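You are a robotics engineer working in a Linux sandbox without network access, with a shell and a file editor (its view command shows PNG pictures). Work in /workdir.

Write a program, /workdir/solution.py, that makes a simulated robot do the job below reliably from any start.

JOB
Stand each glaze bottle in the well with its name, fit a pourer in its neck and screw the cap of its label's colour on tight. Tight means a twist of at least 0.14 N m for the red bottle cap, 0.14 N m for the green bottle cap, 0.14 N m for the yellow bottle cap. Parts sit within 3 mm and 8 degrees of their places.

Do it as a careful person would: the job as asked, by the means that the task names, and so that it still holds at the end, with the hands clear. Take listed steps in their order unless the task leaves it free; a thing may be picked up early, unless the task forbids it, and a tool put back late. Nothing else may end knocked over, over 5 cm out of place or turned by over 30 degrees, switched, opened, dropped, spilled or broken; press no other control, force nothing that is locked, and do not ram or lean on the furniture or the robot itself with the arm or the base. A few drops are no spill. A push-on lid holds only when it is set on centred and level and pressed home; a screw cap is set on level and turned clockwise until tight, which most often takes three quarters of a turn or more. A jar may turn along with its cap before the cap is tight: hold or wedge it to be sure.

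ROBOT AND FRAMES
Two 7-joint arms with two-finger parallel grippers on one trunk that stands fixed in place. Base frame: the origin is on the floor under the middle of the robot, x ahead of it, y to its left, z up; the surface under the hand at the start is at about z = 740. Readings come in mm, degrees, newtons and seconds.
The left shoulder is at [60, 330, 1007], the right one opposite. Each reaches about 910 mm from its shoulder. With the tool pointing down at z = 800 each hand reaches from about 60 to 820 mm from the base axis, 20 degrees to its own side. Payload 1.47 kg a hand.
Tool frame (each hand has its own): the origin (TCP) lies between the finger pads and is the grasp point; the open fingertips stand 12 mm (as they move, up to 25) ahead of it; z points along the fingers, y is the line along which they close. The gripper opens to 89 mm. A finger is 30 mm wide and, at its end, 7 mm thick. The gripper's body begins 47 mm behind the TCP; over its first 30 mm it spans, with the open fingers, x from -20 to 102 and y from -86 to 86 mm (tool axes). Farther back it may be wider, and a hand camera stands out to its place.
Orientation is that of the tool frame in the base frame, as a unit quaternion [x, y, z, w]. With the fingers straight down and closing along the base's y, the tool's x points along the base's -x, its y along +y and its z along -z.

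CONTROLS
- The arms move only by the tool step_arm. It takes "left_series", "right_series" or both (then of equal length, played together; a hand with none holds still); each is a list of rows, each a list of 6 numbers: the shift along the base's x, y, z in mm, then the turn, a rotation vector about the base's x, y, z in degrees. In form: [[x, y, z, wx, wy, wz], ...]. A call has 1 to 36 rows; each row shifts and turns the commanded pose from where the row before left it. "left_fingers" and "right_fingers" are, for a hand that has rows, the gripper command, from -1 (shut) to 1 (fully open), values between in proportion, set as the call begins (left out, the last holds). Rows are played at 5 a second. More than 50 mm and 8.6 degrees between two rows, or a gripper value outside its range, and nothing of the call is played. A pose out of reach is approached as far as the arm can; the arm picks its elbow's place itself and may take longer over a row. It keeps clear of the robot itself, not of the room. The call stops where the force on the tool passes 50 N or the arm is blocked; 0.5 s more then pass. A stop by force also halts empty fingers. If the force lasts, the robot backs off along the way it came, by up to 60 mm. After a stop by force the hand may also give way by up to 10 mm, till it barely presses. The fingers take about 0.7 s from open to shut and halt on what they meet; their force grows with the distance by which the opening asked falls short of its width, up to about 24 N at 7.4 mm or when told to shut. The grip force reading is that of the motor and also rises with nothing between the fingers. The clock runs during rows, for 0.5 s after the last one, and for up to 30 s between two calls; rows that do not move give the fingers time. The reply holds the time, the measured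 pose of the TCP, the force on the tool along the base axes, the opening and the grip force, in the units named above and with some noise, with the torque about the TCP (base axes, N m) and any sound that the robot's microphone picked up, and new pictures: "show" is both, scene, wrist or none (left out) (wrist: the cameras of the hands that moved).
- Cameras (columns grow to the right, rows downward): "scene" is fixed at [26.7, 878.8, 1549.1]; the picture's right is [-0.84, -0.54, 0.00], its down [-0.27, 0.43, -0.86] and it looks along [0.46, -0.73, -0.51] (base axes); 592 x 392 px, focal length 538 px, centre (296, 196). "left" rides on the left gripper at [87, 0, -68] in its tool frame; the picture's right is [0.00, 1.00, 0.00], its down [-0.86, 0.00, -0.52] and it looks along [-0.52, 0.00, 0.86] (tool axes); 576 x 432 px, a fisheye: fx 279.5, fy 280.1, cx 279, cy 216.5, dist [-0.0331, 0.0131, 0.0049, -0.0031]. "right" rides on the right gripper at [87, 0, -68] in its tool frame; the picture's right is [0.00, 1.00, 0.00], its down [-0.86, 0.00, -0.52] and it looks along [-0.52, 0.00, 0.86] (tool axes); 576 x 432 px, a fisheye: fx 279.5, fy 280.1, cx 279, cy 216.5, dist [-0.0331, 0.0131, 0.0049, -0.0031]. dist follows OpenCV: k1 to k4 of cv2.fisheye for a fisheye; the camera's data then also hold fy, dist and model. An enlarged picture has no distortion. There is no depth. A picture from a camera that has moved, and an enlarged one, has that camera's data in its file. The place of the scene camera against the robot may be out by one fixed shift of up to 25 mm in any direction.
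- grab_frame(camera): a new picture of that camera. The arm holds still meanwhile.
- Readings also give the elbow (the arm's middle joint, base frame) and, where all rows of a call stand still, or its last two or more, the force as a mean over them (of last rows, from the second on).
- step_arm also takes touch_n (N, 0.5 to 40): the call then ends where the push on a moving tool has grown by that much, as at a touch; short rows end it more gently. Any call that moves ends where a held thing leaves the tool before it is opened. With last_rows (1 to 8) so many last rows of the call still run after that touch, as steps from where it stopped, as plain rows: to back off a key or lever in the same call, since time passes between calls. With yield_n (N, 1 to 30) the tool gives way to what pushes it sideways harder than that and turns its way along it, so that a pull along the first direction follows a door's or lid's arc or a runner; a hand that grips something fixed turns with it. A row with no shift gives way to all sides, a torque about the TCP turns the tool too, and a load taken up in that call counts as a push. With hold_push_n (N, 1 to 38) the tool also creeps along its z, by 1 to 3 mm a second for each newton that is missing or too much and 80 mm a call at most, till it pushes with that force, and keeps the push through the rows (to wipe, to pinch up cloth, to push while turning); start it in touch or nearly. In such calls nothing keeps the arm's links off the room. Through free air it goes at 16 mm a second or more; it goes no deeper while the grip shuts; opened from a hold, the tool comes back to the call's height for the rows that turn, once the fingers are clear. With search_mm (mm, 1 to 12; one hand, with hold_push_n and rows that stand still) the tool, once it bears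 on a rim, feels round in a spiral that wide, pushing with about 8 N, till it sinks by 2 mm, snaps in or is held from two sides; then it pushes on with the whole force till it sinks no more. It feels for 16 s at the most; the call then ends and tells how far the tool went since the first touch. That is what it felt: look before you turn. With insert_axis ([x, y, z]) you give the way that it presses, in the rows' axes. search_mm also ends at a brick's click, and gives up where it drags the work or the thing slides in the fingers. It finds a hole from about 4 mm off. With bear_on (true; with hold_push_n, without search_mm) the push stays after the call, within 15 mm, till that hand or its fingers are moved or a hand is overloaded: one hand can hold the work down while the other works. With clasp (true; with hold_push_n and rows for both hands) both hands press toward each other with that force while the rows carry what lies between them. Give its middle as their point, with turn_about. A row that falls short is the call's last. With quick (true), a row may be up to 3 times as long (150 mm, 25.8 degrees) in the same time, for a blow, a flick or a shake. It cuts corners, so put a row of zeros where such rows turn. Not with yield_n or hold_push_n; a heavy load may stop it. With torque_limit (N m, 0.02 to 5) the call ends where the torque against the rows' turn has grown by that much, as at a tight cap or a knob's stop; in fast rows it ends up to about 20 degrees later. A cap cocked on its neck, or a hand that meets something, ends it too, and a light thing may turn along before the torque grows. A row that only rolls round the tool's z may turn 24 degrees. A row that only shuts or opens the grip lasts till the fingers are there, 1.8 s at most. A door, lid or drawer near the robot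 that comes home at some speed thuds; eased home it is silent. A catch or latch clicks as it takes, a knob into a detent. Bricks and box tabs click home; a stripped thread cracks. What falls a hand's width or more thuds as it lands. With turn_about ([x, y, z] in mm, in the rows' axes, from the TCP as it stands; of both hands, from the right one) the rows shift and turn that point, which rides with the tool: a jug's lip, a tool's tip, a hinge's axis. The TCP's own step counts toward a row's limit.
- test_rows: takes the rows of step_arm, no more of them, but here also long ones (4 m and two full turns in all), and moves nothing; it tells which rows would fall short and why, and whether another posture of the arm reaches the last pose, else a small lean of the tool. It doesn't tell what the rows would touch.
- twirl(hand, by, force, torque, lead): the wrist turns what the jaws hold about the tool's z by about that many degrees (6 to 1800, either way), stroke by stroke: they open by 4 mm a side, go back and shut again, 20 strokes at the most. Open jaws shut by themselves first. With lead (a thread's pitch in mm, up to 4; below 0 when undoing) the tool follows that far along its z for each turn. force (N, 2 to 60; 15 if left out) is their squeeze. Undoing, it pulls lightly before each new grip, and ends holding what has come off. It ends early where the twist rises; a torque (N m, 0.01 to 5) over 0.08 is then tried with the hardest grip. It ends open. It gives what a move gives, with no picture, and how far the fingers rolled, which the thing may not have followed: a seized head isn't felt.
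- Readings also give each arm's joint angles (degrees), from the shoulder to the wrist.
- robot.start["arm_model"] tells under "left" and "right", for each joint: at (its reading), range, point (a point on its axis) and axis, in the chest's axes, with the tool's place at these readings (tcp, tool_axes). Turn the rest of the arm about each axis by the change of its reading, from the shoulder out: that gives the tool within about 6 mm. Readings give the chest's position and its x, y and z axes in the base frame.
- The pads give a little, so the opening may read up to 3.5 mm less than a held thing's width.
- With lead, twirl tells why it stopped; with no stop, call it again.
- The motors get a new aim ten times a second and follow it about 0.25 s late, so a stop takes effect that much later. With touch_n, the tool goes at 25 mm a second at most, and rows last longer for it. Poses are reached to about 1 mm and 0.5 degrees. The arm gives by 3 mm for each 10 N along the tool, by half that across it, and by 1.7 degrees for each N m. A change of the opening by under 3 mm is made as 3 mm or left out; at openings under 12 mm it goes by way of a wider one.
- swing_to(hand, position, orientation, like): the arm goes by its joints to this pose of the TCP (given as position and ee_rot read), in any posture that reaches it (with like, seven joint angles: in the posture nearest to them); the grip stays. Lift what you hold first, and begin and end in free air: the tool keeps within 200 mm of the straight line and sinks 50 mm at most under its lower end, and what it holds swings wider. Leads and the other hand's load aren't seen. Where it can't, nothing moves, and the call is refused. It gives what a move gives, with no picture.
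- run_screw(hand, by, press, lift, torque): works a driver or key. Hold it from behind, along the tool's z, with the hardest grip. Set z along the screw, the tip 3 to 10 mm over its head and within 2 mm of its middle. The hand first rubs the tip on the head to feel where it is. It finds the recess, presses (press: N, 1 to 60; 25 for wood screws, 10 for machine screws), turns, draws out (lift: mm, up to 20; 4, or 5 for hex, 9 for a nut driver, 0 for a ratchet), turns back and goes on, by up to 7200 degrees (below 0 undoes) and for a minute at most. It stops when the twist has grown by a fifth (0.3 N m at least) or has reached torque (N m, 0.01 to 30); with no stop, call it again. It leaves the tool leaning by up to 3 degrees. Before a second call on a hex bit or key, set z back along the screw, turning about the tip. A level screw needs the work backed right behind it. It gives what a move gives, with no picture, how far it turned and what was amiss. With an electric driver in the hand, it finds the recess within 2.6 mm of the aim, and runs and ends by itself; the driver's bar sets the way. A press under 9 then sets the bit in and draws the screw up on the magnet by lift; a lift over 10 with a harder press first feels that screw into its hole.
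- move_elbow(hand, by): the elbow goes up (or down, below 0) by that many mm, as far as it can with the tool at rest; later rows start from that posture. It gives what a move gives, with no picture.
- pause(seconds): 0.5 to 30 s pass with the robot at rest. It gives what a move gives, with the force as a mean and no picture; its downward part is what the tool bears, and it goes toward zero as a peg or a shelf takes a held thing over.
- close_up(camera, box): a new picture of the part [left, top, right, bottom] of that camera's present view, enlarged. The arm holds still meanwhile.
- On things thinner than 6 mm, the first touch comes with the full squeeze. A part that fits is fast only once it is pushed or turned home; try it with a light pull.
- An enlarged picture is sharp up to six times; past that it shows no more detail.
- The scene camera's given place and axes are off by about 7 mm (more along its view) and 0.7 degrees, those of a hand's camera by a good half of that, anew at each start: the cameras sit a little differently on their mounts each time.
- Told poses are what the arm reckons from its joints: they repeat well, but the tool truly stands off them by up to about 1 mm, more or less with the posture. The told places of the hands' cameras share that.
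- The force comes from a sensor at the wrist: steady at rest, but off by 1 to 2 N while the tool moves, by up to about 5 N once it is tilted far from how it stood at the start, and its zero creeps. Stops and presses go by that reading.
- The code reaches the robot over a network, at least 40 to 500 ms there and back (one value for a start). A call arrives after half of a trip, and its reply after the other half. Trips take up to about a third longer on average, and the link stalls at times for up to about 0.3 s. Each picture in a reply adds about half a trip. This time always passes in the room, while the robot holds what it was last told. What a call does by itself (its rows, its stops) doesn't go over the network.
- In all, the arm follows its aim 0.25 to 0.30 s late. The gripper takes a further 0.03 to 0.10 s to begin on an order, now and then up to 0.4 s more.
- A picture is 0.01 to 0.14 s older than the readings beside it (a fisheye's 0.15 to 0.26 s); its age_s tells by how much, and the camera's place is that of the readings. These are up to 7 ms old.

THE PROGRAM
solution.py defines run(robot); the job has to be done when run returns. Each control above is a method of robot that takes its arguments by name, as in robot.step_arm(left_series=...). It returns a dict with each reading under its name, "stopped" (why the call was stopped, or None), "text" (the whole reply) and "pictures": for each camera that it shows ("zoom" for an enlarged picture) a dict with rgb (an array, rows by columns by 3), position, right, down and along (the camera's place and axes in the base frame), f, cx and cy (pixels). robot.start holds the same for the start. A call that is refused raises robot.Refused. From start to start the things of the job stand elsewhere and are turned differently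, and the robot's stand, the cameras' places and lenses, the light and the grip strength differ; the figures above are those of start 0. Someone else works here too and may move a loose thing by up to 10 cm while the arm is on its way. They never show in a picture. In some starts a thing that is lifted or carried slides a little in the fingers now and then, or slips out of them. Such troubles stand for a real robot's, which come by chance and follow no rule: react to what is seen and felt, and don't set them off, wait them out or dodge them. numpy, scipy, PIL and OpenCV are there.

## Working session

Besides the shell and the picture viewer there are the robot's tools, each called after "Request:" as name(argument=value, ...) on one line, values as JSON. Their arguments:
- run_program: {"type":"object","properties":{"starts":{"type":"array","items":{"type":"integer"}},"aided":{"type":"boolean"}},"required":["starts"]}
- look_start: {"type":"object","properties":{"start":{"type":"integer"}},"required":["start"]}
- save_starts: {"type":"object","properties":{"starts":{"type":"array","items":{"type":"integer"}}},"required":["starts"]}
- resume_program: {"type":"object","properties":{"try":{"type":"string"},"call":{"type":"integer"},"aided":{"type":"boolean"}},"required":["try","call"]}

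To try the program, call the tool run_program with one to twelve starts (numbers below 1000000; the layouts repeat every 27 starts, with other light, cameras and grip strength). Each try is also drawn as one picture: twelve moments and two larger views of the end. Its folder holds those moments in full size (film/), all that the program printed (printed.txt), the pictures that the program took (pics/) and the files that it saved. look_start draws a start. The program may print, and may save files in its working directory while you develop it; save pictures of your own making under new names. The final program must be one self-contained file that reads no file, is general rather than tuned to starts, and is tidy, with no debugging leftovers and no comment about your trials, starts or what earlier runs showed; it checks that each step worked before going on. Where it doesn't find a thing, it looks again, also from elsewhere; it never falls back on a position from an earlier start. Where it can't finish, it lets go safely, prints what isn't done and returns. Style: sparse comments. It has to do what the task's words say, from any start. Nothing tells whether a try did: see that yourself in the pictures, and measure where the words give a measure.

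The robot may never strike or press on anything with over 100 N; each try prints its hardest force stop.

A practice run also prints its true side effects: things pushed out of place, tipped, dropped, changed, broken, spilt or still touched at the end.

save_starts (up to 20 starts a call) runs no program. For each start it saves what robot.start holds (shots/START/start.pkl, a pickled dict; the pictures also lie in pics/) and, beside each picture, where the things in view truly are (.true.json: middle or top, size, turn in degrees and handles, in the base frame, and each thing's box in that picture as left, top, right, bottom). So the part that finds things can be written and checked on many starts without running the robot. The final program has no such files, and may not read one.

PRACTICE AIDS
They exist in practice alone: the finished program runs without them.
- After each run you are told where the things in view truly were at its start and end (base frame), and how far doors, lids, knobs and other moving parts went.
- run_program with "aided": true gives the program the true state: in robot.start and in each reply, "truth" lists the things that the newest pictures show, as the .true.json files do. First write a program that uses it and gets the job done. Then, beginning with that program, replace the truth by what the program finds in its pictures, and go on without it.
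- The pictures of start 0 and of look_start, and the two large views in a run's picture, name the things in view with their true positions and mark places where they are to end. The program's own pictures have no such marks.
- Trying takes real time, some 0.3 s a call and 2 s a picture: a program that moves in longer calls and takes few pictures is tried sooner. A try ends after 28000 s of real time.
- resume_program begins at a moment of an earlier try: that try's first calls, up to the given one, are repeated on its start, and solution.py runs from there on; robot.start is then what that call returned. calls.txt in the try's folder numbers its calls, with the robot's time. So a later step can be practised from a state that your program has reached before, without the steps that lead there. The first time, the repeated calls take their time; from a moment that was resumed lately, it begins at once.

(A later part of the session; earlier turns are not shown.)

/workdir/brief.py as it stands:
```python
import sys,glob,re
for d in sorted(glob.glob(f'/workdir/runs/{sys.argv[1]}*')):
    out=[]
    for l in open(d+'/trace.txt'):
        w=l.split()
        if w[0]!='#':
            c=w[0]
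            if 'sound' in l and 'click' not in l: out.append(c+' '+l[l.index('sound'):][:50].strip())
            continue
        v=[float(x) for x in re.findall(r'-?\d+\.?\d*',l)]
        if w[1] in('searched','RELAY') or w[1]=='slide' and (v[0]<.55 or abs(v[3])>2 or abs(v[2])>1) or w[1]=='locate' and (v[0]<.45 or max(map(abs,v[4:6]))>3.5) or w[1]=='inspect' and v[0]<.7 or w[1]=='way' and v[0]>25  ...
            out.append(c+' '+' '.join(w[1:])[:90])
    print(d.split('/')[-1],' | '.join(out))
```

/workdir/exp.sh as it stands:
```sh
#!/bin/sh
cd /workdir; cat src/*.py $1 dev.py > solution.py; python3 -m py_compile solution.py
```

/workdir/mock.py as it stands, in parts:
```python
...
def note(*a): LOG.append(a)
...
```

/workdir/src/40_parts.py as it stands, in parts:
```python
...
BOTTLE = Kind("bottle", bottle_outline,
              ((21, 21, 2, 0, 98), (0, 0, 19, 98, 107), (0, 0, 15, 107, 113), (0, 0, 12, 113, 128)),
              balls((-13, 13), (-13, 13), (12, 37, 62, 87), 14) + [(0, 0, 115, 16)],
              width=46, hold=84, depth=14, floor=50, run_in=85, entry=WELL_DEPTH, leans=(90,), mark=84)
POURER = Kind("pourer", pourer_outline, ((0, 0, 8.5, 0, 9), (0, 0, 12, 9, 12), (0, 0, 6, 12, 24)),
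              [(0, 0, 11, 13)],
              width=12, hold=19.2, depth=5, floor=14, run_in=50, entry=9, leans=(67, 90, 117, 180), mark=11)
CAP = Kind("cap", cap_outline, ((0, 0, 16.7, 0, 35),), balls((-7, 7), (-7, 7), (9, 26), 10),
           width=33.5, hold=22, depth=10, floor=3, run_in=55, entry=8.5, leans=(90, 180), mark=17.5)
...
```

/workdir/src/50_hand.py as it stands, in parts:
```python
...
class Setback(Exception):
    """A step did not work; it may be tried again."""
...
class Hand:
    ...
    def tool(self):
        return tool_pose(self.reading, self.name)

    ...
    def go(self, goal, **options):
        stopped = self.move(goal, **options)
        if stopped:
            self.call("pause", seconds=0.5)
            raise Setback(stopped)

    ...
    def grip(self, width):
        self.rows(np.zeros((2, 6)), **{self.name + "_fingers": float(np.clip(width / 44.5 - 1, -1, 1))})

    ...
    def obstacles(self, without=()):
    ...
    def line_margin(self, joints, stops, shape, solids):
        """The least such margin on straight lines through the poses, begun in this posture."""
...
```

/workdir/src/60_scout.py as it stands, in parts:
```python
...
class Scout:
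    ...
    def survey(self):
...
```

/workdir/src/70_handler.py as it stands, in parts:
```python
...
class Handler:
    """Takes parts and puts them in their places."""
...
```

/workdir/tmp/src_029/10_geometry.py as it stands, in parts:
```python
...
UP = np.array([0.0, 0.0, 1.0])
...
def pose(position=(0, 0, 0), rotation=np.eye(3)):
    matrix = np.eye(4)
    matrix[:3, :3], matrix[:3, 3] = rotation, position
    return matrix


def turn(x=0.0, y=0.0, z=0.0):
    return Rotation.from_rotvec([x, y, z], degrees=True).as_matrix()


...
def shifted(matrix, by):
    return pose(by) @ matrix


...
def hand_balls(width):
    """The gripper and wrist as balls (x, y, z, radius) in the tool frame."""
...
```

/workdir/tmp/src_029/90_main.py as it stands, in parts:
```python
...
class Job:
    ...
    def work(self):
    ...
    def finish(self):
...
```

Request:
run_program(starts=[299,302,305,306,310,315,317,319,323,301,308,313])

```text
start 299: the program ran to its end; ended at 788 s after 410 calls; force stops 0; side effects: none; picture: runs/031_start299/film.png
truly, at the start (base frame, mm): cherry glaze bottle middle [779.0, 61.0, 804.0], turned -122.0 degrees; white pourer middle [795.0, -503.0, 752.0], turned 20.0 degrees; apple glaze bottle middle [621.0, 26.0, 804.0], turned -85.0 degrees; white pourer middle [748.0, -481.0, 752.0], turned -135.0 degrees; chilli glaze bottle middle [631.0, 117.0, 804.0], turned 63.0 degrees; white pourer middle [726.0, -167.0, 752.0], turned 150.0 degrees; red bottle cap middle [614.0, -368.0, 757.0], turned 106.0 degrees; green bottle cap middle [694.0, -355.0, 757.0], turned 89.0 degrees; yellow bottle cap middle [652.0, -95.0, 757.0], turned 88.0 degrees; ripe cherry middle [583.0, 288.0, 754.0], turned -115.0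 degrees; ripe cherry middle [583.0, 341.0, 754.0], turned 178.0 degrees; ripe cherry middle [637.0, 290.0, 754.0], turned 44.0 degrees; shallow cherry dish middle [610.0, 340.0, 746.0], turned -90.0 degrees; ripe cherry middle [637.0, 339.0, 754.0], turned -23.0 degrees; ripe cherry middle [584.0, 393.0, 754.0], turned 111.0 degrees; brass thumb nut middle [723.0, 252.0, 759.0], turned -90.0 degrees
truly, at the end (base frame, mm): cherry glaze bottle middle [575.0, -85.0, 816.0], turned -178.0 degrees; white pourer middle [574.0, -85.0, 883.0], turned -24.0 degrees; apple glaze bottle middle [576.0, -164.0, 816.0], turned -1.0 degrees; white pourer middle [576.0, -164.0, 883.0], turned 150.0 degrees; chilli glaze bottle middle [575.0, -245.0, 816.0], turned 2.0 degrees; white pourer middle [575.0, -245.0, 883.0], turned 121.0 degrees; red bottle cap middle [575.0, -85.0, 883.0], turned 101.0 degrees; green bottle cap middle [576.0, -164.0, 883.0], turned -45.0 degrees; yellow bottle cap middle [575.0, -245.0, 883.0], turned 62.0 degrees; ripe cherry middle [583.0, 288.0, 754.0], turned -115.0 degrees; ripe cherry middle [583.0, 341.0, 754.0], turned 178.0 degrees; ripe cherry middle [584.0, 393.0, 754.0], turned 111.0 degrees; shallow cherry dish middle [610.0, 340.0, 746.0], turned -90.0 degrees; ripe cherry middle [637.0, 290.0, 754.0], turned 44.0 degrees; ripe cherry middle [637.0, 339.0, 754.0], turned -23.0 degrees; ripe cherry middle [636.0, 390.0, 754.0], turned -90.0 degrees

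start 302: the program ran to its end; ended at 872 s after 426 calls; force stops 0; side effects: none; picture: runs/031_start302/film.png
truly, at the start (base frame, mm): cherry glaze bottle middle [608.0, 86.0, 804.0], turned 70.0 degrees; white pourer middle [422.0, -220.0, 752.0], turned -78.0 degrees; apple glaze bottle middle [495.0, -13.0, 804.0], turned -36.0 degrees; white pourer middle [688.0, -87.0, 752.0], turned -136.0 degrees; chilli glaze bottle middle [600.0, 215.0, 804.0], turned 150.0 degrees; white pourer middle [612.0, -370.0, 752.0], turned -30.0 degrees; red bottle cap middle [452.0, -360.0, 757.0], turned 78.0 degrees; green bottle cap middle [388.0, -146.0, 757.0], turned 146.0 degrees; yellow bottle cap middle [475.0, -150.0, 757.0], turned -1.0 degrees; ripe cherry middle [583.0, 338.0, 754.0], turned -115.0 degrees; ripe cherry middle [637.0, 340.0, 754.0], turned 44.0 degrees; ripe cherry middle [583.0, 391.0, 754.0], turned 178.0 degrees; shallow cherry dish middle [610.0, 390.0, 746.0], turned -90.0 degrees; ripe cherry middle [637.0, 389.0, 754.0], turned -23.0 degrees; brass thumb nut middle [723.0, 302.0, 759.0], turned -90.0 degrees; ripe cherry middle [584.0, 443.0, 754.0], turned 111.0 degrees
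truly, at the end (base frame, mm): cherry glaze bottle middle [575.0, -35.0, 816.0], turned 1.0 degrees; white pourer middle [575.0, -35.0, 883.0], turned -123.0 degrees; apple glaze bottle middle [575.0, -115.0, 816.0], turned -89.0 degrees; white pourer middle [574.0, -115.0, 883.0], turned -134.0 degrees; chilli glaze bottle middle [575.0, -195.0, 816.0], turned 1.0 degrees; white pourer middle [576.0, -195.0, 883.0], turned 1.0 degrees; red bottle cap middle [575.0, -35.0, 883.0], turned 49.0 degrees; green bottle cap middle [575.0, -115.0, 883.0], turned 162.0 degrees; yellow bottle cap middle [575.0, -195.0, 883.0], turned 0.0 degrees; ripe cherry middle [583.0, 338.0, 754.0], turned -115.0 degrees; ripe cherry middle [583.0, 391.0, 754.0], turned 178.0 degrees; ripe cherry middle [584.0, 443.0, 754.0], turned 111.0 degrees; shallow cherry dish middle [610.0, 390.0, 746.0], turned -90.0 degrees; ripe cherry middle [637.0, 340.0, 754.0], turned 44.0 degrees; ripe cherry middle [637.0, 389.0, 754.0], turned -23.0 degrees; ripe cherry middle [635.0, 440.0, 754.0], turned -90.0 degrees
chilli: the white pourer is not where it was

start 305: the program ran to its end; ended at 749 s after 404 calls; force stops 0; side effects: none; picture: runs/031_start305/film.png
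truly, at the start (base frame, mm): cherry glaze bottle middle [652.0, 33.0, 804.0], turned -153.0 degrees; white pourer middle [881.0, -469.0, 752.0], turned 84.0 degrees; apple glaze bottle middle [772.0, 26.0, 804.0], turned -22.0 degrees; white pourer middle [545.0, -407.0, 752.0], turned 156.0 degrees; chilli glaze bottle middle [452.0, -169.0, 804.0], turned 75.0 degrees; white pourer middle [676.0, -174.0, 752.0], turned -142.0 degrees; red bottle cap middle [719.0, -241.0, 757.0], turned 7.0 degrees; green bottle cap middle [669.0, -119.0, 757.0], turned 174.0 degrees; yellow bottle cap middle [646.0, -472.0, 757.0], turned 134.0 degrees; ripe cherry middle [583.0, 288.0, 754.0], turned -115.0 degrees; ripe cherry middle [637.0, 290.0, 754.0], turned 44.0 degrees; ripe cherry middle [583.0, 341.0, 754.0], turned 178.0 degrees; brass thumb nut middle [723.0, 252.0, 759.0], turned -90.0 degrees; shallow cherry dish middle [610.0, 340.0, 746.0], turned -90.0 degrees; ripe cherry middle [637.0, 339.0, 754.0], turned -23.0 degrees; coil spring middle [775.0, 252.0, 777.0], turned -90.0 degrees
truly, at the end (base frame, mm): cherry glaze bottle middle [576.0, -84.0, 816.0], turned -179.0 degrees; white pourer middle [576.0, -84.0, 883.0], turned 27.0 degrees; apple glaze bottle middle [575.0, -165.0, 816.0], turned -89.0 degrees; white pourer middle [575.0, -165.0, 883.0], turned -174.0 degrees; chilli glaze bottle middle [575.0, -244.0, 816.0], turned 91.0 degrees; white pourer middle [575.0, -244.0, 883.0], turned -113.0 degrees; red bottle cap middle [576.0, -84.0, 883.0], turned -27.0 degrees; green bottle cap middle [575.0, -165.0, 883.0], turned -154.0 degrees; yellow bottle cap middle [575.0, -244.0, 883.0], turned 134.0 degrees; ripe cherry middle [583.0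, 288.0, 754.0], turned -115.0 degrees; ripe cherry middle [583.0, 341.0, 754.0], turned 178.0 degrees; ripe cherry middle [584.0, 393.0, 754.0], turned 111.0 degrees; shallow cherry dish middle [610.0, 340.0, 746.0], turned -90.0 degrees; ripe cherry middle [637.0, 290.0, 754.0], turned 44.0 degrees; ripe cherry middle [637.0, 339.0, 754.0], turned -23.0 degrees; ripe cherry middle [636.0, 390.0, 754.0], turned -90.0 degrees

start 306: the program ran to its end; ended at 752 s after 415 calls; force stops 0; side effects: none; picture: runs/031_start306/film.png
truly, at the start (base frame, mm): cherry glaze bottle middle [501.0, 160.0, 804.0], turned -178.0 degrees; white pourer middle [688.0, -451.0, 752.0], turned 78.0 degrees; apple glaze bottle middle [694.0, -24.0, 804.0], turned -117.0 degrees; white pourer middle [750.0, -155.0, 752.0], turned -71.0 degrees; chilli glaze bottle middle [667.0, 192.0, 804.0], turned -95.0 degrees; white pourer middle [543.0, -376.0, 752.0], turned -61.0 degrees; red bottle cap middle [516.0, -255.0, 757.0], turned 154.0 degrees; green bottle cap middle [681.0, -173.0, 757.0], turned 17.0 degrees; yellow bottle cap middle [701.0, -357.0, 757.0], turned -178.0 degrees; ripe cherry middle [583.0, 338.0, 754.0], turned -115.0 degrees; ripe cherry middle [637.0, 340.0, 754.0], turned 44.0 degrees; ripe cherry middle [583.0, 391.0, 754.0], turned 178.0 degrees; shallow cherry dish middle [610.0, 390.0, 746.0], turned -90.0 degrees; ripe cherry middle [637.0, 389.0, 754.0], turned -23.0 degrees; brass thumb nut middle [723.0, 302.0, 759.0], turned -90.0 degrees; ripe cherry middle [584.0, 443.0, 754.0], turned 111.0 degrees
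truly, at the end (base frame, mm): cherry glaze bottle middle [575.0, -34.0, 816.0], turned 91.0 degrees; white pourer middle [575.0, -34.0, 883.0], turned 110.0 degrees; apple glaze bottle middle [575.0, -115.0, 816.0], turned -179.0 degrees; white pourer middle [575.0, -194.0, 883.0], turned -70.0 degrees; chilli glaze bottle middle [575.0, -195.0, 816.0], turned -91.0 degrees; white pourer middle [575.0, -115.0, 883.0], turned -91.0 degrees; red bottle cap middle [575.0, -34.0, 883.0], turned 50.0 degrees; green bottle cap middle [575.0, -115.0, 883.0], turned -13.0 degrees; yellow bottle cap middle [575.0, -195.0, 883.0], turned -149.0 degrees; ripe cherry middle [583.0, 338.0, 754.0], turned -115.0 degrees; ripe cherry middle [583.0, 391.0, 754.0], turned 178.0 degrees; ripe cherry middle [584.0, 443.0, 754.0], turned 111.0 degrees; shallow cherry dish middle [610.0, 390.0, 746.0], turned -90.0 degrees; ripe cherry middle [637.0, 340.0, 754.0], turned 44.0 degrees; ripe cherry middle [637.0, 389.0, 754.0], turned -23.0 degrees; ripe cherry middle [635.0, 440.0, 754.0], turned -90.0 degrees

start 310: the program ran to its end; ended at 791 s after 440 calls; force stops 0; side effects: none; picture: runs/031_start310/film.png
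truly, at the start (base frame, mm): cherry glaze bottle middle [412.0, 72.0, 804.0], turned -92.0 degrees; white pourer middle [777.0, -506.0, 752.0], turned 145.0 degrees; apple glaze bottle middle [618.0, 30.0, 804.0], turned 50.0 degrees; white pourer middle [616.0, -454.0, 752.0], turned 162.0 degrees; chilli glaze bottle middle [611.0, 177.0, 804.0], turned -36.0 degrees; white pourer middle [503.0, -388.0, 752.0], turned 180.0 degrees; red bottle cap middle [655.0, -361.0, 757.0], turned 52.0 degrees; green bottle cap middle [391.0, -202.0, 757.0], turned -7.0 degrees; yellow bottle cap middle [662.0, -174.0, 757.0], turned -157.0 degrees; ripe cherry middle [533.0, 288.0, 754.0], turned -115.0 degrees; ripe cherry middle [587.0, 290.0, 754.0], turned 44.0 degrees; ripe cherry middle [533.0, 341.0, 754.0], turned 178.0 degrees; brass thumb nut middle [673.0, 252.0, 759.0], turned -90.0 degrees; ripe cherry middle [587.0, 339.0, 754.0], turned -23.0 degrees; shallow cherry dish middle [560.0, 340.0, 746.0], turned -90.0 degrees; coil spring middle [725.0, 252.0, 777.0], turned -90.0 degrees
truly, at the end (base frame, mm): cherry glaze bottle middle [525.0, -85.0, 816.0], turned -180.0 degrees; white pourer middle [525.0, -244.0, 883.0], turned 55.0 degrees; apple glaze bottle middle [525.0, -164.0, 816.0], turned 1.0 degrees; white pourer middle [526.0, -85.0, 883.0], turned 178.0 degrees; chilli glaze bottle middle [525.0, -245.0, 816.0], turned -90.0 degrees; white pourer middle [526.0, -164.0, 883.0], turned 154.0 degrees; red bottle cap middle [525.0, -85.0, 883.0], turned 114.0 degrees; green bottle cap middle [525.0, -164.0, 883.0], turned -65.0 degrees; yellow bottle cap middle [525.0, -245.0, 883.0], turned 114.0 degrees; ripe cherry middle [533.0, 288.0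, 754.0], turned -115.0 degrees; ripe cherry middle [533.0, 341.0, 754.0], turned 178.0 degrees; ripe cherry middle [534.0, 393.0, 754.0], turned 111.0 degrees; shallow cherry dish middle [560.0, 340.0, 746.0], turned -90.0 degrees; ripe cherry middle [587.0, 290.0, 754.0], turned 44.0 degrees; ripe cherry middle [587.0, 339.0, 754.0], turned -23.0 degrees; ripe cherry middle [586.0, 390.0, 754.0], turned -90.0 degrees
chilli: the white pourer is not where it was

start 315: the program ran to its end; ended at 776 s after 431 calls; force stops 0; side effects: none; picture: runs/031_start315/film.png
truly, at the start (base frame, mm): cherry glaze bottle middle [695.0, 224.0, 804.0], turned -28.0 degrees; white pourer middle [578.0, -385.0, 752.0], turned 94.0 degrees; apple glaze bottle middle [622.0, 67.0, 804.0], turned 174.0 degrees; white pourer middle [640.0, -6.0, 752.0], turned -145.0 degrees; chilli glaze bottle middle [569.0, 290.0, 804.0], turned -54.0 degrees; white pourer middle [686.0, -367.0, 752.0], turned 180.0 degrees; red bottle cap middle [595.0, -225.0, 757.0], turned 59.0 degrees; green bottle cap middle [680.0, -269.0, 757.0], turned 8.0 degrees; yellow bottle cap middle [386.0, -356.0, 757.0], turned -166.0 degrees; ripe cherry middle [533.0, 388.0, 754.0], turned -115.0 degrees; ripe cherry middle [587.0, 390.0, 754.0], turned 44.0 degrees; ripe cherry middle [533.0, 441.0, 754.0], turned 178.0 degrees; brass thumb nut middle [673.0, 352.0, 759.0], turned -90.0 degrees; shallow cherry dish middle [560.0, 440.0, 746.0], turned -90.0 degrees; ripe cherry middle [587.0, 439.0, 754.0], turned -23.0 degrees; coil spring middle [725.0, 352.0, 777.0], turned -90.0 degrees
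truly, at the end (base frame, mm): cherry glaze bottle middle [525.0, 15.0, 816.0], turned -89.0 degrees; white pourer middle [525.0, -65.0, 883.0], turned 79.0 degrees; apple glaze bottle middle [525.0, -65.0, 816.0], turned 90.0 degrees; white pourer middle [526.0, -144.0, 883.0], turned -160.0 degrees; chilli glaze bottle middle [526.0, -144.0, 816.0], turned -180.0 degrees; white pourer middle [524.0, 15.0, 883.0], turned 177.0 degrees; red bottle cap middle [525.0, 15.0, 883.0], turned 86.0 degrees; green bottle cap middle [525.0, -65.0, 883.0], turned 114.0 degrees; yellow bottle cap middle [526.0, -144.0, 883.0], turned -151.0 degrees; ripe cherry middle [533.0, 388.0, 754.0], turned -115.0 degrees; ripe cherry middle [533.0, 441.0, 754.0], turned 178.0 degrees; ripe cherry middle [587.0, 390.0, 754.0], turned 44.0 degrees; ripe cherry middle [534.0, 493.0, 754.0], turned 111.0 degrees; shallow cherry dish middle [560.0, 440.0, 746.0], turned -90.0 degrees; ripe cherry middle [587.0, 439.0, 754.0], turned -23.0 degrees; ripe cherry middle [585.0, 490.0, 754.0], turned -90.0 degrees
apple: the white pourer is not where it was

start 317: the program ran to its end; ended at 799 s after 419 calls; force stops 0; side effects: none; picture: runs/031_start317/film.png
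truly, at the start (base frame, mm): cherry glaze bottle middle [674.0, 123.0, 804.0], turned -164.0 degrees; white pourer middle [916.0, -290.0, 752.0], turned 16.0 degrees; apple glaze bottle middle [627.0, 244.0, 804.0], turned 166.0 degrees; white pourer middle [671.0, -246.0, 752.0], turned 3.0 degrees; chilli glaze bottle middle [758.0, 55.0, 804.0], turned 72.0 degrees; white pourer middle [559.0, -444.0, 752.0], turned -27.0 degrees; red bottle cap middle [683.0, -54.0, 757.0], turned 68.0 degrees; green bottle cap middle [420.0, -210.0, 757.0], turned -87.0 degrees; yellow bottle cap middle [587.0, -278.0, 757.0], turned -117.0 degrees; ripe cherry middle [583.0, 388.0, 754.0], turned -115.0 degrees; ripe cherry middle [637.0, 390.0, 754.0], turned 44.0 degrees; ripe cherry middle [583.0, 441.0, 754.0], turned 178.0 degrees; shallow cherry dish middle [610.0, 440.0, 746.0], turned -90.0 degrees; ripe cherry middle [637.0, 439.0, 754.0], turned -23.0 degrees; brass thumb nut middle [723.0, 352.0, 759.0], turned -90.0 degrees; ripe cherry middle [584.0, 493.0, 754.0], turned 111.0 degrees
truly, at the end (base frame, mm): cherry glaze bottle middle [575.0, 16.0, 816.0], turned 91.0 degrees; white pourer middle [575.0, 15.0, 883.0], turned -14.0 degrees; apple glaze bottle middle [575.0, -65.0, 816.0], turned 91.0 degrees; white pourer middle [574.0, -144.0, 883.0], turned 22.0 degrees; chilli glaze bottle middle [574.0, -144.0, 816.0], turned 91.0 degrees; white pourer middle [575.0, -65.0, 883.0], turned 65.0 degrees; red bottle cap middle [575.0, 16.0, 883.0], turned 144.0 degrees; green bottle cap middle [575.0, -65.0, 883.0], turned 106.0 degrees; yellow bottle cap middle [574.0, -144.0, 883.0], turned -87.0 degrees; ripe cherry middle [583.0, 388.0, 754.0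], turned -115.0 degrees; ripe cherry middle [583.0, 441.0, 754.0], turned 178.0 degrees; ripe cherry middle [637.0, 390.0, 754.0], turned 44.0 degrees; ripe cherry middle [584.0, 493.0, 754.0], turned 111.0 degrees; shallow cherry dish middle [610.0, 440.0, 746.0], turned -90.0 degrees; ripe cherry middle [637.0, 439.0, 754.0], turned -23.0 degrees

start 319: the program ran to its end; ended at 827 s after 419 calls; force stops 0; side effects: none; picture: runs/031_start319/film.png
truly, at the start (base frame, mm): cherry glaze bottle middle [563.0, -74.0, 804.0], turned -71.0 degrees; white pourer middle [586.0, -277.0, 752.0], turned 1.0 degrees; apple glaze bottle middle [727.0, -354.0, 804.0], turned -179.0 degrees; white pourer middle [806.0, -155.0, 752.0], turned 62.0 degrees; chilli glaze bottle middle [720.0, 147.0, 804.0], turned -16.0 degrees; white pourer middle [769.0, -296.0, 752.0], turned 54.0 degrees; red bottle cap middle [570.0, -368.0, 757.0], turned -118.0 degrees; green bottle cap middle [850.0, -375.0, 757.0], turned -35.0 degrees; yellow bottle cap middle [639.0, -467.0, 757.0], turned -10.0 degrees
truly, at the end (base frame, mm): cherry glaze bottle middle [675.0, -85.0, 816.0], turned -1.0 degrees; white pourer middle [675.0, -245.0, 883.0], turned 27.0 degrees; apple glaze bottle middle [675.0, -164.0, 816.0], turned -90.0 degrees; white pourer middle [675.0, -164.0, 883.0], turned 79.0 degrees; chilli glaze bottle middle [675.0, -245.0, 816.0], turned -180.0 degrees; white pourer middle [675.0, -84.0, 883.0], turned 68.0 degrees; red bottle cap middle [675.0, -85.0, 883.0], turned -165.0 degrees; green bottle cap middle [675.0, -164.0, 883.0], turned -93.0 degrees; yellow bottle cap middle [675.0, -245.0, 883.0], turned -120.0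 degrees

start 323: the program ran to its end; ended at 750 s after 404 calls; force stops 0; side effects: none; picture: runs/031_start323/film.png
truly, at the start (base frame, mm): cherry glaze bottle middle [700.0, -44.0, 804.0], turned 32.0 degrees; white pourer middle [765.0, -194.0, 752.0], turned -19.0 degrees; apple glaze bottle middle [681.0, 92.0, 804.0], turned 40.0 degrees; white pourer middle [560.0, -260.0, 752.0], turned -121.0 degrees; chilli glaze bottle middle [773.0, 176.0, 804.0], turned 101.0 degrees; white pourer middle [570.0, -413.0, 752.0], turned -4.0 degrees; red bottle cap middle [768.0, -340.0, 757.0], turned 102.0 degrees; green bottle cap middle [855.0, -426.0, 757.0], turned 70.0 degrees; yellow bottle cap middle [721.0, -123.0, 757.0], turned 25.0 degrees; ripe cherry middle [583.0, 388.0, 754.0], turned -115.0 degrees; ripe cherry middle [637.0, 390.0, 754.0], turned 44.0 degrees; ripe cherry middle [583.0, 441.0, 754.0], turned 178.0 degrees; shallow cherry dish middle [610.0, 440.0, 746.0], turned -90.0 degrees; ripe cherry middle [637.0, 439.0, 754.0], turned -23.0 degrees
truly, at the end (base frame, mm): cherry glaze bottle middle [575.0, 15.0, 816.0], turned 1.0 degrees; white pourer middle [575.0, -64.0, 883.0], turned -4.0 degrees; apple glaze bottle middle [575.0, -64.0, 816.0], turned 0.0 degrees; white pourer middle [575.0, -144.0, 883.0], turned -105.0 degrees; chilli glaze bottle middle [575.0, -144.0, 816.0], turned 91.0 degrees; white pourer middle [575.0, 15.0, 883.0], turned 28.0 degrees; red bottle cap middle [575.0, 15.0, 883.0], turned -121.0 degrees; green bottle cap middle [575.0, -64.0, 883.0], turned 55.0 degrees; yellow bottle cap middle [575.0, -144.0, 883.0], turned 41.0 degrees; ripe cherry middle [583.0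, 388.0, 754.0], turned -115.0 degrees; ripe cherry middle [583.0, 441.0, 754.0], turned 178.0 degrees; ripe cherry middle [637.0, 390.0, 754.0], turned 44.0 degrees; ripe cherry middle [584.0, 493.0, 754.0], turned 111.0 degrees; shallow cherry dish middle [610.0, 440.0, 746.0], turned -90.0 degrees; ripe cherry middle [637.0, 439.0, 754.0], turned -23.0 degrees

start 301: the program ran to its end; ended at 921 s after 434 calls; force stops 0; side effects: none; picture: runs/031_start301/film.png
truly, at the start (base frame, mm): cherry glaze bottle middle [740.0, 162.0, 804.0], turned 137.0 degrees; white pourer middle [782.0, -242.0, 752.0], turned 13.0 degrees; apple glaze bottle middle [719.0, 32.0, 804.0], turned -128.0 degrees; white pourer middle [421.0, -155.0, 752.0], turned 74.0 degrees; chilli glaze bottle middle [711.0, -77.0, 804.0], turned -114.0 degrees; red bottle cap middle [719.0, -183.0, 757.0], turned 57.0 degrees; green bottle cap middle [844.0, -394.0, 757.0], turned 34.0 degrees; yellow bottle cap middle [492.0, -304.0, 757.0], turned 56.0 degrees
truly, at the end (base frame, mm): cherry glaze bottle middle [575.0, 15.0, 816.0], turned 92.0 degrees; apple glaze bottle middle [576.0, -64.0, 816.0], turned -180.0 degrees; white pourer middle [575.0, 15.0, 883.0], turned 108.0 degrees; chilli glaze bottle middle [575.0, -145.0, 816.0], turned -88.0 degrees; red bottle cap middle [575.0, 15.0, 883.0], turned 107.0 degrees; green bottle cap middle [576.0, -64.0, 883.0], turned 5.0 degrees; yellow bottle cap middle [575.0, -145.0, 883.0], turned -17.0 degrees; ripe cherry middle [583.0, 388.0, 754.0], turned -115.0 degrees; ripe cherry middle [583.0, 440.0, 754.0], turned 178.0 degrees; ripe cherry middle [637.0, 389.0, 754.0], turned 44.0 degrees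; ripe cherry middle [584.0, 493.0, 754.0], turned 111.0 degrees; shallow cherry dish middle [610.0, 440.0, 746.0], turned -90.0 degrees; ripe cherry middle [637.0, 439.0, 754.0], turned -23.0 degrees
apple: the white pourer is not where it was

start 308: the program ran to its end; ended at 978 s after 459 calls; force stops 0; side effects: none; picture: runs/031_start308/film.png
truly, at the start (base frame, mm): cherry glaze bottle middle [693.0, -259.0, 804.0], turned 102.0 degrees; white pourer middle [615.0, -187.0, 752.0], turned 142.0 degrees; apple glaze bottle middle [549.0, 53.0, 804.0], turned -101.0 degrees; white pourer middle [730.0, -583.0, 752.0], turned 159.0 degrees; chilli glaze bottle middle [612.0, -65.0, 804.0], turned 4.0 degrees; white pourer middle [664.0, -405.0, 752.0], turned -179.0 degrees; red bottle cap middle [409.0, -314.0, 757.0], turned 34.0 degrees; green bottle cap middle [563.0, -466.0, 757.0], turned -143.0 degrees; yellow bottle cap middle [498.0, -474.0, 757.0], turned 44.0 degrees; brass thumb nut middle [673.0, 202.0, 759.0], turned -90.0 degrees; ripe cherry middle [533.0, 238.0, 754.0], turned -115.0 degrees; ripe cherry middle [587.0, 239.0, 754.0], turned 44.0 degrees; coil spring middle [725.0, 202.0, 777.0], turned -90.0 degrees; brass thumb nut middle [673.0, 254.0, 759.0], turned -90.0 degrees; peg board middle [700.0, 228.0, 753.0], turned -90.0 degrees; ripe cherry middle [533.0, 290.0, 754.0], turned 178.0 degrees
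truly, at the end (base frame, mm): cherry glaze bottle middle [525.0, -135.0, 816.0], turned 180.0 degrees; white pourer middle [525.0, -215.0, 883.0], turned 142.0 degrees; apple glaze bottle middle [525.0, -215.0, 816.0], turned -90.0 degrees; white pourer middle [524.0, -295.0, 883.0], turned 85.0 degrees; chilli glaze bottle middle [525.0, -295.0, 816.0], turned -178.0 degrees; white pourer middle [525.0, -135.0, 883.0], turned -151.0 degrees; red bottle cap middle [525.0, -135.0, 883.0], turned 32.0 degrees; green bottle cap middle [525.0, -215.0, 883.0], turned -113.0 degrees; yellow bottle cap middle [525.0, -295.0, 883.0], turned -179.0 degrees; ripe cherry middle [533.0, 290.0, 754.0], turned 178.0 degrees; ripe cherry middle [534.0, 343.0, 754.0], turned 111.0 degrees; ripe cherry middle [533.0, 238.0, 754.0], turned -115.0 degrees; shallow cherry dish middle [560.0, 290.0, 746.0], turned -90.0 degrees; ripe cherry middle [587.0, 289.0, 754.0], turned -23.0 degrees; ripe cherry middle [586.0, 340.0, 754.0], turned -90.0 degrees; ripe cherry middle [587.0, 239.0, 754.0], turned 44.0 degrees
chilli: the yellow bottle left the fingers
chilli: the yellow bottle left the fingers

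start 313: the program ran to its end; ended at 743 s after 409 calls; force stops 0; side effects: none; picture: runs/031_start313/film.png
truly, at the start (base frame, mm): cherry glaze bottle middle [744.0, 220.0, 804.0], turned 147.0 degrees; white pourer middle [678.0, -316.0, 752.0], turned -31.0 degrees; apple glaze bottle middle [647.0, 185.0, 804.0], turned 65.0 degrees; white pourer middle [678.0, -85.0, 752.0], turned -128.0 degrees; chilli glaze bottle middle [567.0, 220.0, 804.0], turned 67.0 degrees; white pourer middle [773.0, -208.0, 752.0], turned -21.0 degrees; red bottle cap middle [749.0, 31.0, 757.0], turned -138.0 degrees; green bottle cap middle [637.0, -415.0, 757.0], turned 101.0 degrees; yellow bottle cap middle [700.0, -230.0, 757.0], turned -133.0 degrees; ripe cherry middle [583.0, 388.0, 754.0], turned -115.0 degrees; ripe cherry middle [583.0, 441.0, 754.0], turned 178.0 degrees; ripe cherry middle [637.0, 390.0, 754.0], turned 44.0 degrees; shallow cherry dish middle [610.0, 440.0, 746.0], turned -90.0 degrees; ripe cherry middle [637.0, 439.0, 754.0], turned -23.0 degrees; ripe cherry middle [584.0, 493.0, 754.0], turned 111.0 degrees; brass thumb nut middle [723.0, 352.0, 759.0], turned -90.0 degrees
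truly, at the end (base frame, mm): cherry glaze bottle middle [575.0, 15.0, 816.0], turned 89.0 degrees; white pourer middle [575.0, 15.0, 883.0], turned 13.0 degrees; apple glaze bottle middle [575.0, -64.0, 816.0], turned 1.0 degrees; white pourer middle [575.0, -145.0, 883.0], turned -126.0 degrees; chilli glaze bottle middle [575.0, -145.0, 816.0], turned 92.0 degrees; white pourer middle [575.0, -64.0, 883.0], turned 7.0 degrees; red bottle cap middle [575.0, 15.0, 883.0], turned -94.0 degrees; green bottle cap middle [575.0, -64.0, 883.0], turned 177.0 degrees; yellow bottle cap middle [575.0, -145.0, 883.0], turned -116.0 degrees; ripe cherry middle [583.0, 388.0, 754.0], turned -115.0 degrees; ripe cherry middle [583.0, 441.0, 754.0], turned 178.0 degrees; ripe cherry middle [637.0, 390.0, 754.0], turned 44.0 degrees; ripe cherry middle [584.0, 493.0, 754.0], turned 111.0 degrees; shallow cherry dish middle [610.0, 440.0, 746.0], turned -90.0 degrees; ripe cherry middle [637.0, 439.0, 754.0], turned -23.0 degrees
```

```bash
cd /workdir && cp -r src tmp/src_031; python3 brief.py 031 | cut -c1-700; grep -l hardest runs/03[01]*/trace.txt; grep -h "# twirl" runs/031*/trace.txt | sed -E 's/[0-9.]+$//' | sort | uniq -c | cut -c1-250; grep -h "# twirl" runs/031*/trace.txt | awk '{print $NF}' | sort -n | tr '\n' ' '; grep -c REFUSED runs/03[01]*/trace.txt | grep -v ":0"; grep -B1 "# inspect white" runs/031_start301/trace.txt | cut -c1-100
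```

```text
031_start299 118 slide green bottle 0.7 [ 0.06 0.23 -5.47] | 123 slide green bottle 0.79 [ 0.05 0.07 -2.48] | 188 slide white pourer 0.9 [ 0. -0.06 -2.02]
031_start301 193 locate white pourer 0.08 [ 417.65 -155.88 740.08] [-3.59 -0.95 0. ]
031_start302 176 locate white pourer 0.11 [ 421.77 -218.3 740.36] [0.28 0.34 0. ]
031_start305 87 slide yellow bottle 0.84 [-0.03 0.04 -6.41] | 219 slide white pourer 0.88 [ 0. -0.11 -2.95] | 229 grasp white pourer [ 880.48 -468.76] right 36 27 tilt 40 open 34
031_start306 
031_start308 
031_start310 168 locate white pourer 0.09 [ 503.02 -391.67 739.81] [-0.19 -2.79 -0. ]
031_start313 
031_start315 33 way 31 2 | 202 locate white pourer 0.04 [ 576.48 -385.98 740.03] [-1.16 -0.02 -0. ] | 354 way 30 2
031_start317 157 slide red bottle 0.78 [-0.02 0.01 -5.29] | 204 grasp white pourer [ 559.9 -444.92] right 36 38 tilt 58 open 34 | 233 grasp white pourer [ 917.72 -289.32] right 49 27 tilt 40 open 34
031_start319 116 slide green bottle 0.82 [ 0.03 -0.12 -5.05]
031_start323 
     36    # twirl the twist at the wrist rose to the torque asked for 
1.0 1.0 1.0 1.0 1.0 2.0 2.0 2.0 2.0 2.0 2.0 2.0 10.0 10.0 10.0 11.0 11.0 11.0 11.0 11.0 11.0 11.0 11.0 11.0 11.0 16.0 17.0 20.0 21.0 21.0 21.0 27.0 40.0 1042.0 1045.0 1055.0 185 close_up {'camera': 'right', 'box': [222, 164, 332, 274]}
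   # inspect white pourer 0.92 [ 0.23 -0.1  -0.51  0.13 -0.07  0.  ] [ 574.85 -144.11  882.1 ]
--
228 close_up {'camera': 'left', 'box': [220, 159, 330, 269]}
   # inspect white pourer 0.89 [ 0.8   0.07  0.13 -0.08 -0.4  -0.  ] [575.54  15.15 883.24]
--
261 close_up {'camera': 'right', 'box': [219, 146, 333, 260]}
   # inspect white pourer 0.88 [ 0.56 -0.13 -0.49 -0.04 -0.1  -0.  ] [575.24 -64.82 881.82]
```

View /workdir/runs/031_start301/film.png

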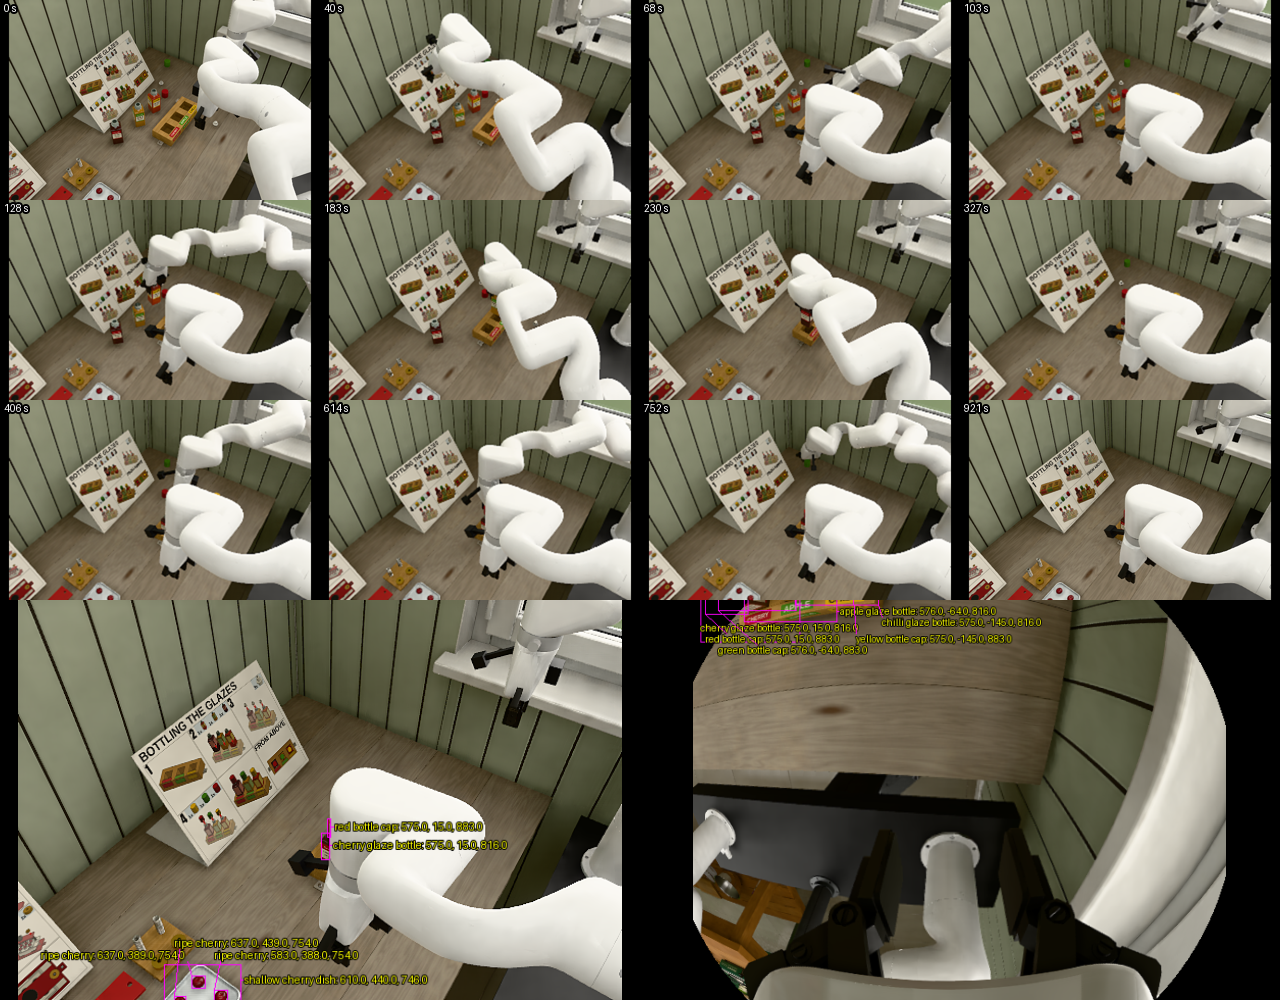

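```bash
cd /workdir && grep -h " twirl [lr]" runs/031_start301/trace.txt runs/031_start306/trace.txt | sed 's/ q \[[^]]*\]//' | cut -c1-330; grep -h "# inspect.*cap" runs/031*/trace.txt | awk '{print $NF}' | tr -d ']' | sort -n | tr '\n' ' '; ls runs/031_start301; grep -i -E "turn|tight|cap" runs/031_start301/printed.txt | head
```

```text
311 twirl r {'by': 1200, 'torque': 0.25, 'lead': 3.0} 550.3 [574.4, -143.7, 903.0] F [-0.5, 0.0, 0.0] M [-0.03, -0.08, 0.01] w 50.4 fingers rolled: 1060.0 strokes: 7
312 twirl r {'by': 1200, 'torque': 0.25, 'lead': 3.0} 572.0 [574.7, -143.4, 903.0] F [0.0, 0.0, 0.4] M [-0.04, -0.02, 0.01] w 50.4 fingers rolled: 11.0 strokes: 2 stopped: the twist at the wrist rose to the torque asked for
366 twirl l {'by': 1200, 'torque': 0.25, 'lead': 3.0} 713.4 [575.5, 15.3, 903.5] F [-0.4, 0.0, 0.2] M [0.02, -0.06, 0.0] w 48.8 fingers rolled: 1070.0 strokes: 7
367 twirl l {'by': 1200, 'torque': 0.25, 'lead': 3.0} 734.6 [575.2, 15.2, 903.6] F [-0.4, 0.0, 0.1] M [0.01, -0.06, -0.01] w 49.2 fingers rolled: 2.0 strokes: 2 stopped: the twist at the wrist rose to the torque asked for
426 twirl l {'by': 1200, 'torque': 0.25, 'lead': 3.0} 890.5 [575.8, -64.5, 902.4] F [-0.3, 0.2, 0.2] M [-0.01, -0.06, -0.03] w 49.6 fingers rolled: 1060.0 strokes: 7
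427 twirl l {'by': 1200, 'torque': 0.25, 'lead': 3.0} 911.9 [576.6, -65.0, 902.7] F [-0.5, 0.2, 0.3] M [-0.02, -0.09, -0.03] w 49.2 fingers rolled: 11.0 strokes: 2 stopped: the twist at the wrist rose to the torque asked for
303 twirl r {'by': 1200, 'torque': 0.25, 'lead': 3.0} 442.1 [574.4, -194.3, 903.2] F [0.2, -0.2, -0.3] M [0.01, 0.03, -0.01] w 48.9 fingers rolled: 1055.0 strokes: 8 stopped: the twist at the wrist rose to the torque asked for
354 twirl l {'by': 1200, 'torque': 0.25, 'lead': 3.0} 568.9 [575.1, -114.8, 904.2] F [-0.1, -0.4, -0.3] M [0.06, -0.01, 0.0] w 50.4 fingers rolled: 1060.0 strokes: 7
355 twirl l {'by': 1200, 'torque': 0.25, 'lead': 3.0} 590.3 [574.9, -115.1, 904.0] F [0.4, -0.1, 0.1] M [0.01, 0.07, -0.02] w 50.4 fingers rolled: 10.0 strokes: 2 stopped: the twist at the wrist rose to the torque asked for
407 twirl l {'by': 1200, 'torque': 0.25, 'lead': 3.0} 723.5 [576.2, -34.4, 903.2] F [0.2, 0.0, -1.0] M [-0.02, 0.04, -0.02] w 49.6 fingers rolled: 1080.0 strokes: 7
408 twirl l {'by': 1200, 'torque': 0.25, 'lead': 3.0} 744.3 [576.5, -34.4, 903.0] F [1.0, 0.0, -0.6] M [-0.01, 0.15, -0.02] w 49.6 fingers rolled: 1.0 strokes: 2 stopped: the twist at the wrist rose to the torque asked for
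         882.55 882.72 882.74 882.95 883.11 883.24 883.26 883.41 883.42 883.42 883.45 883.45 883.46 883.48 883.49 883.51 883.52 883.55 883.57 883.62 883.63 883.66 883.73 883.74 883.85 883.88 883.99 884.04 884.14 884.19 884.25 891.17 891.47 891.77 891.77 891.81 891.87 891.89 891.94 891.98 892.11 892.12 892.18 892.21 892.28 892.31 892.35 892.35 892.37 892.38 892.46 892.49 892.64 892.68 892.72 892.75 892.77 892.79 893.13 893.23 893.26 893.37 893.37 calls.txt
film
film.png
log.pkl
pics
printed.txt
solution.py
trace.txt
```

```bash
cd /workdir && cat > tmp/e4.py <<'E'


def run(robot):
    """Lets one part of each kind fall onto the rack."""
    job=Job(robot); job.survey()
    rng=np.random.default_rng(int(robot.start['left_position'][0]*10)+1)
    picks={BOTTLE:0,POURER:rng.integers(3),CAP:rng.integers(3)}; count=dict.fromkeys(picks,-1)
    carry=Handler.carry
    def dropping(self,hand,seat,planned,without=()):
        k=hand.part.kind
        if seat[2,3]>748:
            count[k]+=1
            if count[k]==picks[k]:
                where=(rng.uniform(-10,10),rng.choice((-40,40)),12) if k is BOTTLE else (rng.choice((-36,36)),rng.choice((-40,40)),8)
                spot=self.room.rack@pose(where,turn(z=rng.uniform(0,90)))
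                try:
                    spin=carry(self,hand,shifted(spot,45*UP*(k is not BOTTLE)),None)
                    if hand.line_margin(hand.joints,[hand.tool,spot@spin@np.linalg.inv(hand.held)],hand_balls(hand.width+12),hand.obstacles([hand.part]))<-12: raise Setback('no room')
                    hand.go(spot@spin@np.linalg.inv(hand.held),touch_n=5)
                except Setback as e:
                    print('no drop',e)
                    if not hand.part: raise
                else:
                    print('drop',hand.part,hand.part.frame[:3,3].round(),REC.n); note('DROP')
                    hand.grip(hand.width+12); hand.go(hand.tool@pose(-(60+k.run_in)*UP)); hand.grip(0)
        return carry(self,hand,seat,planned,without)
    Handler.carry=dropping
    job.work(); job.finish()
E
./exp.sh tmp/e4.py
```

```text
(no output)
```

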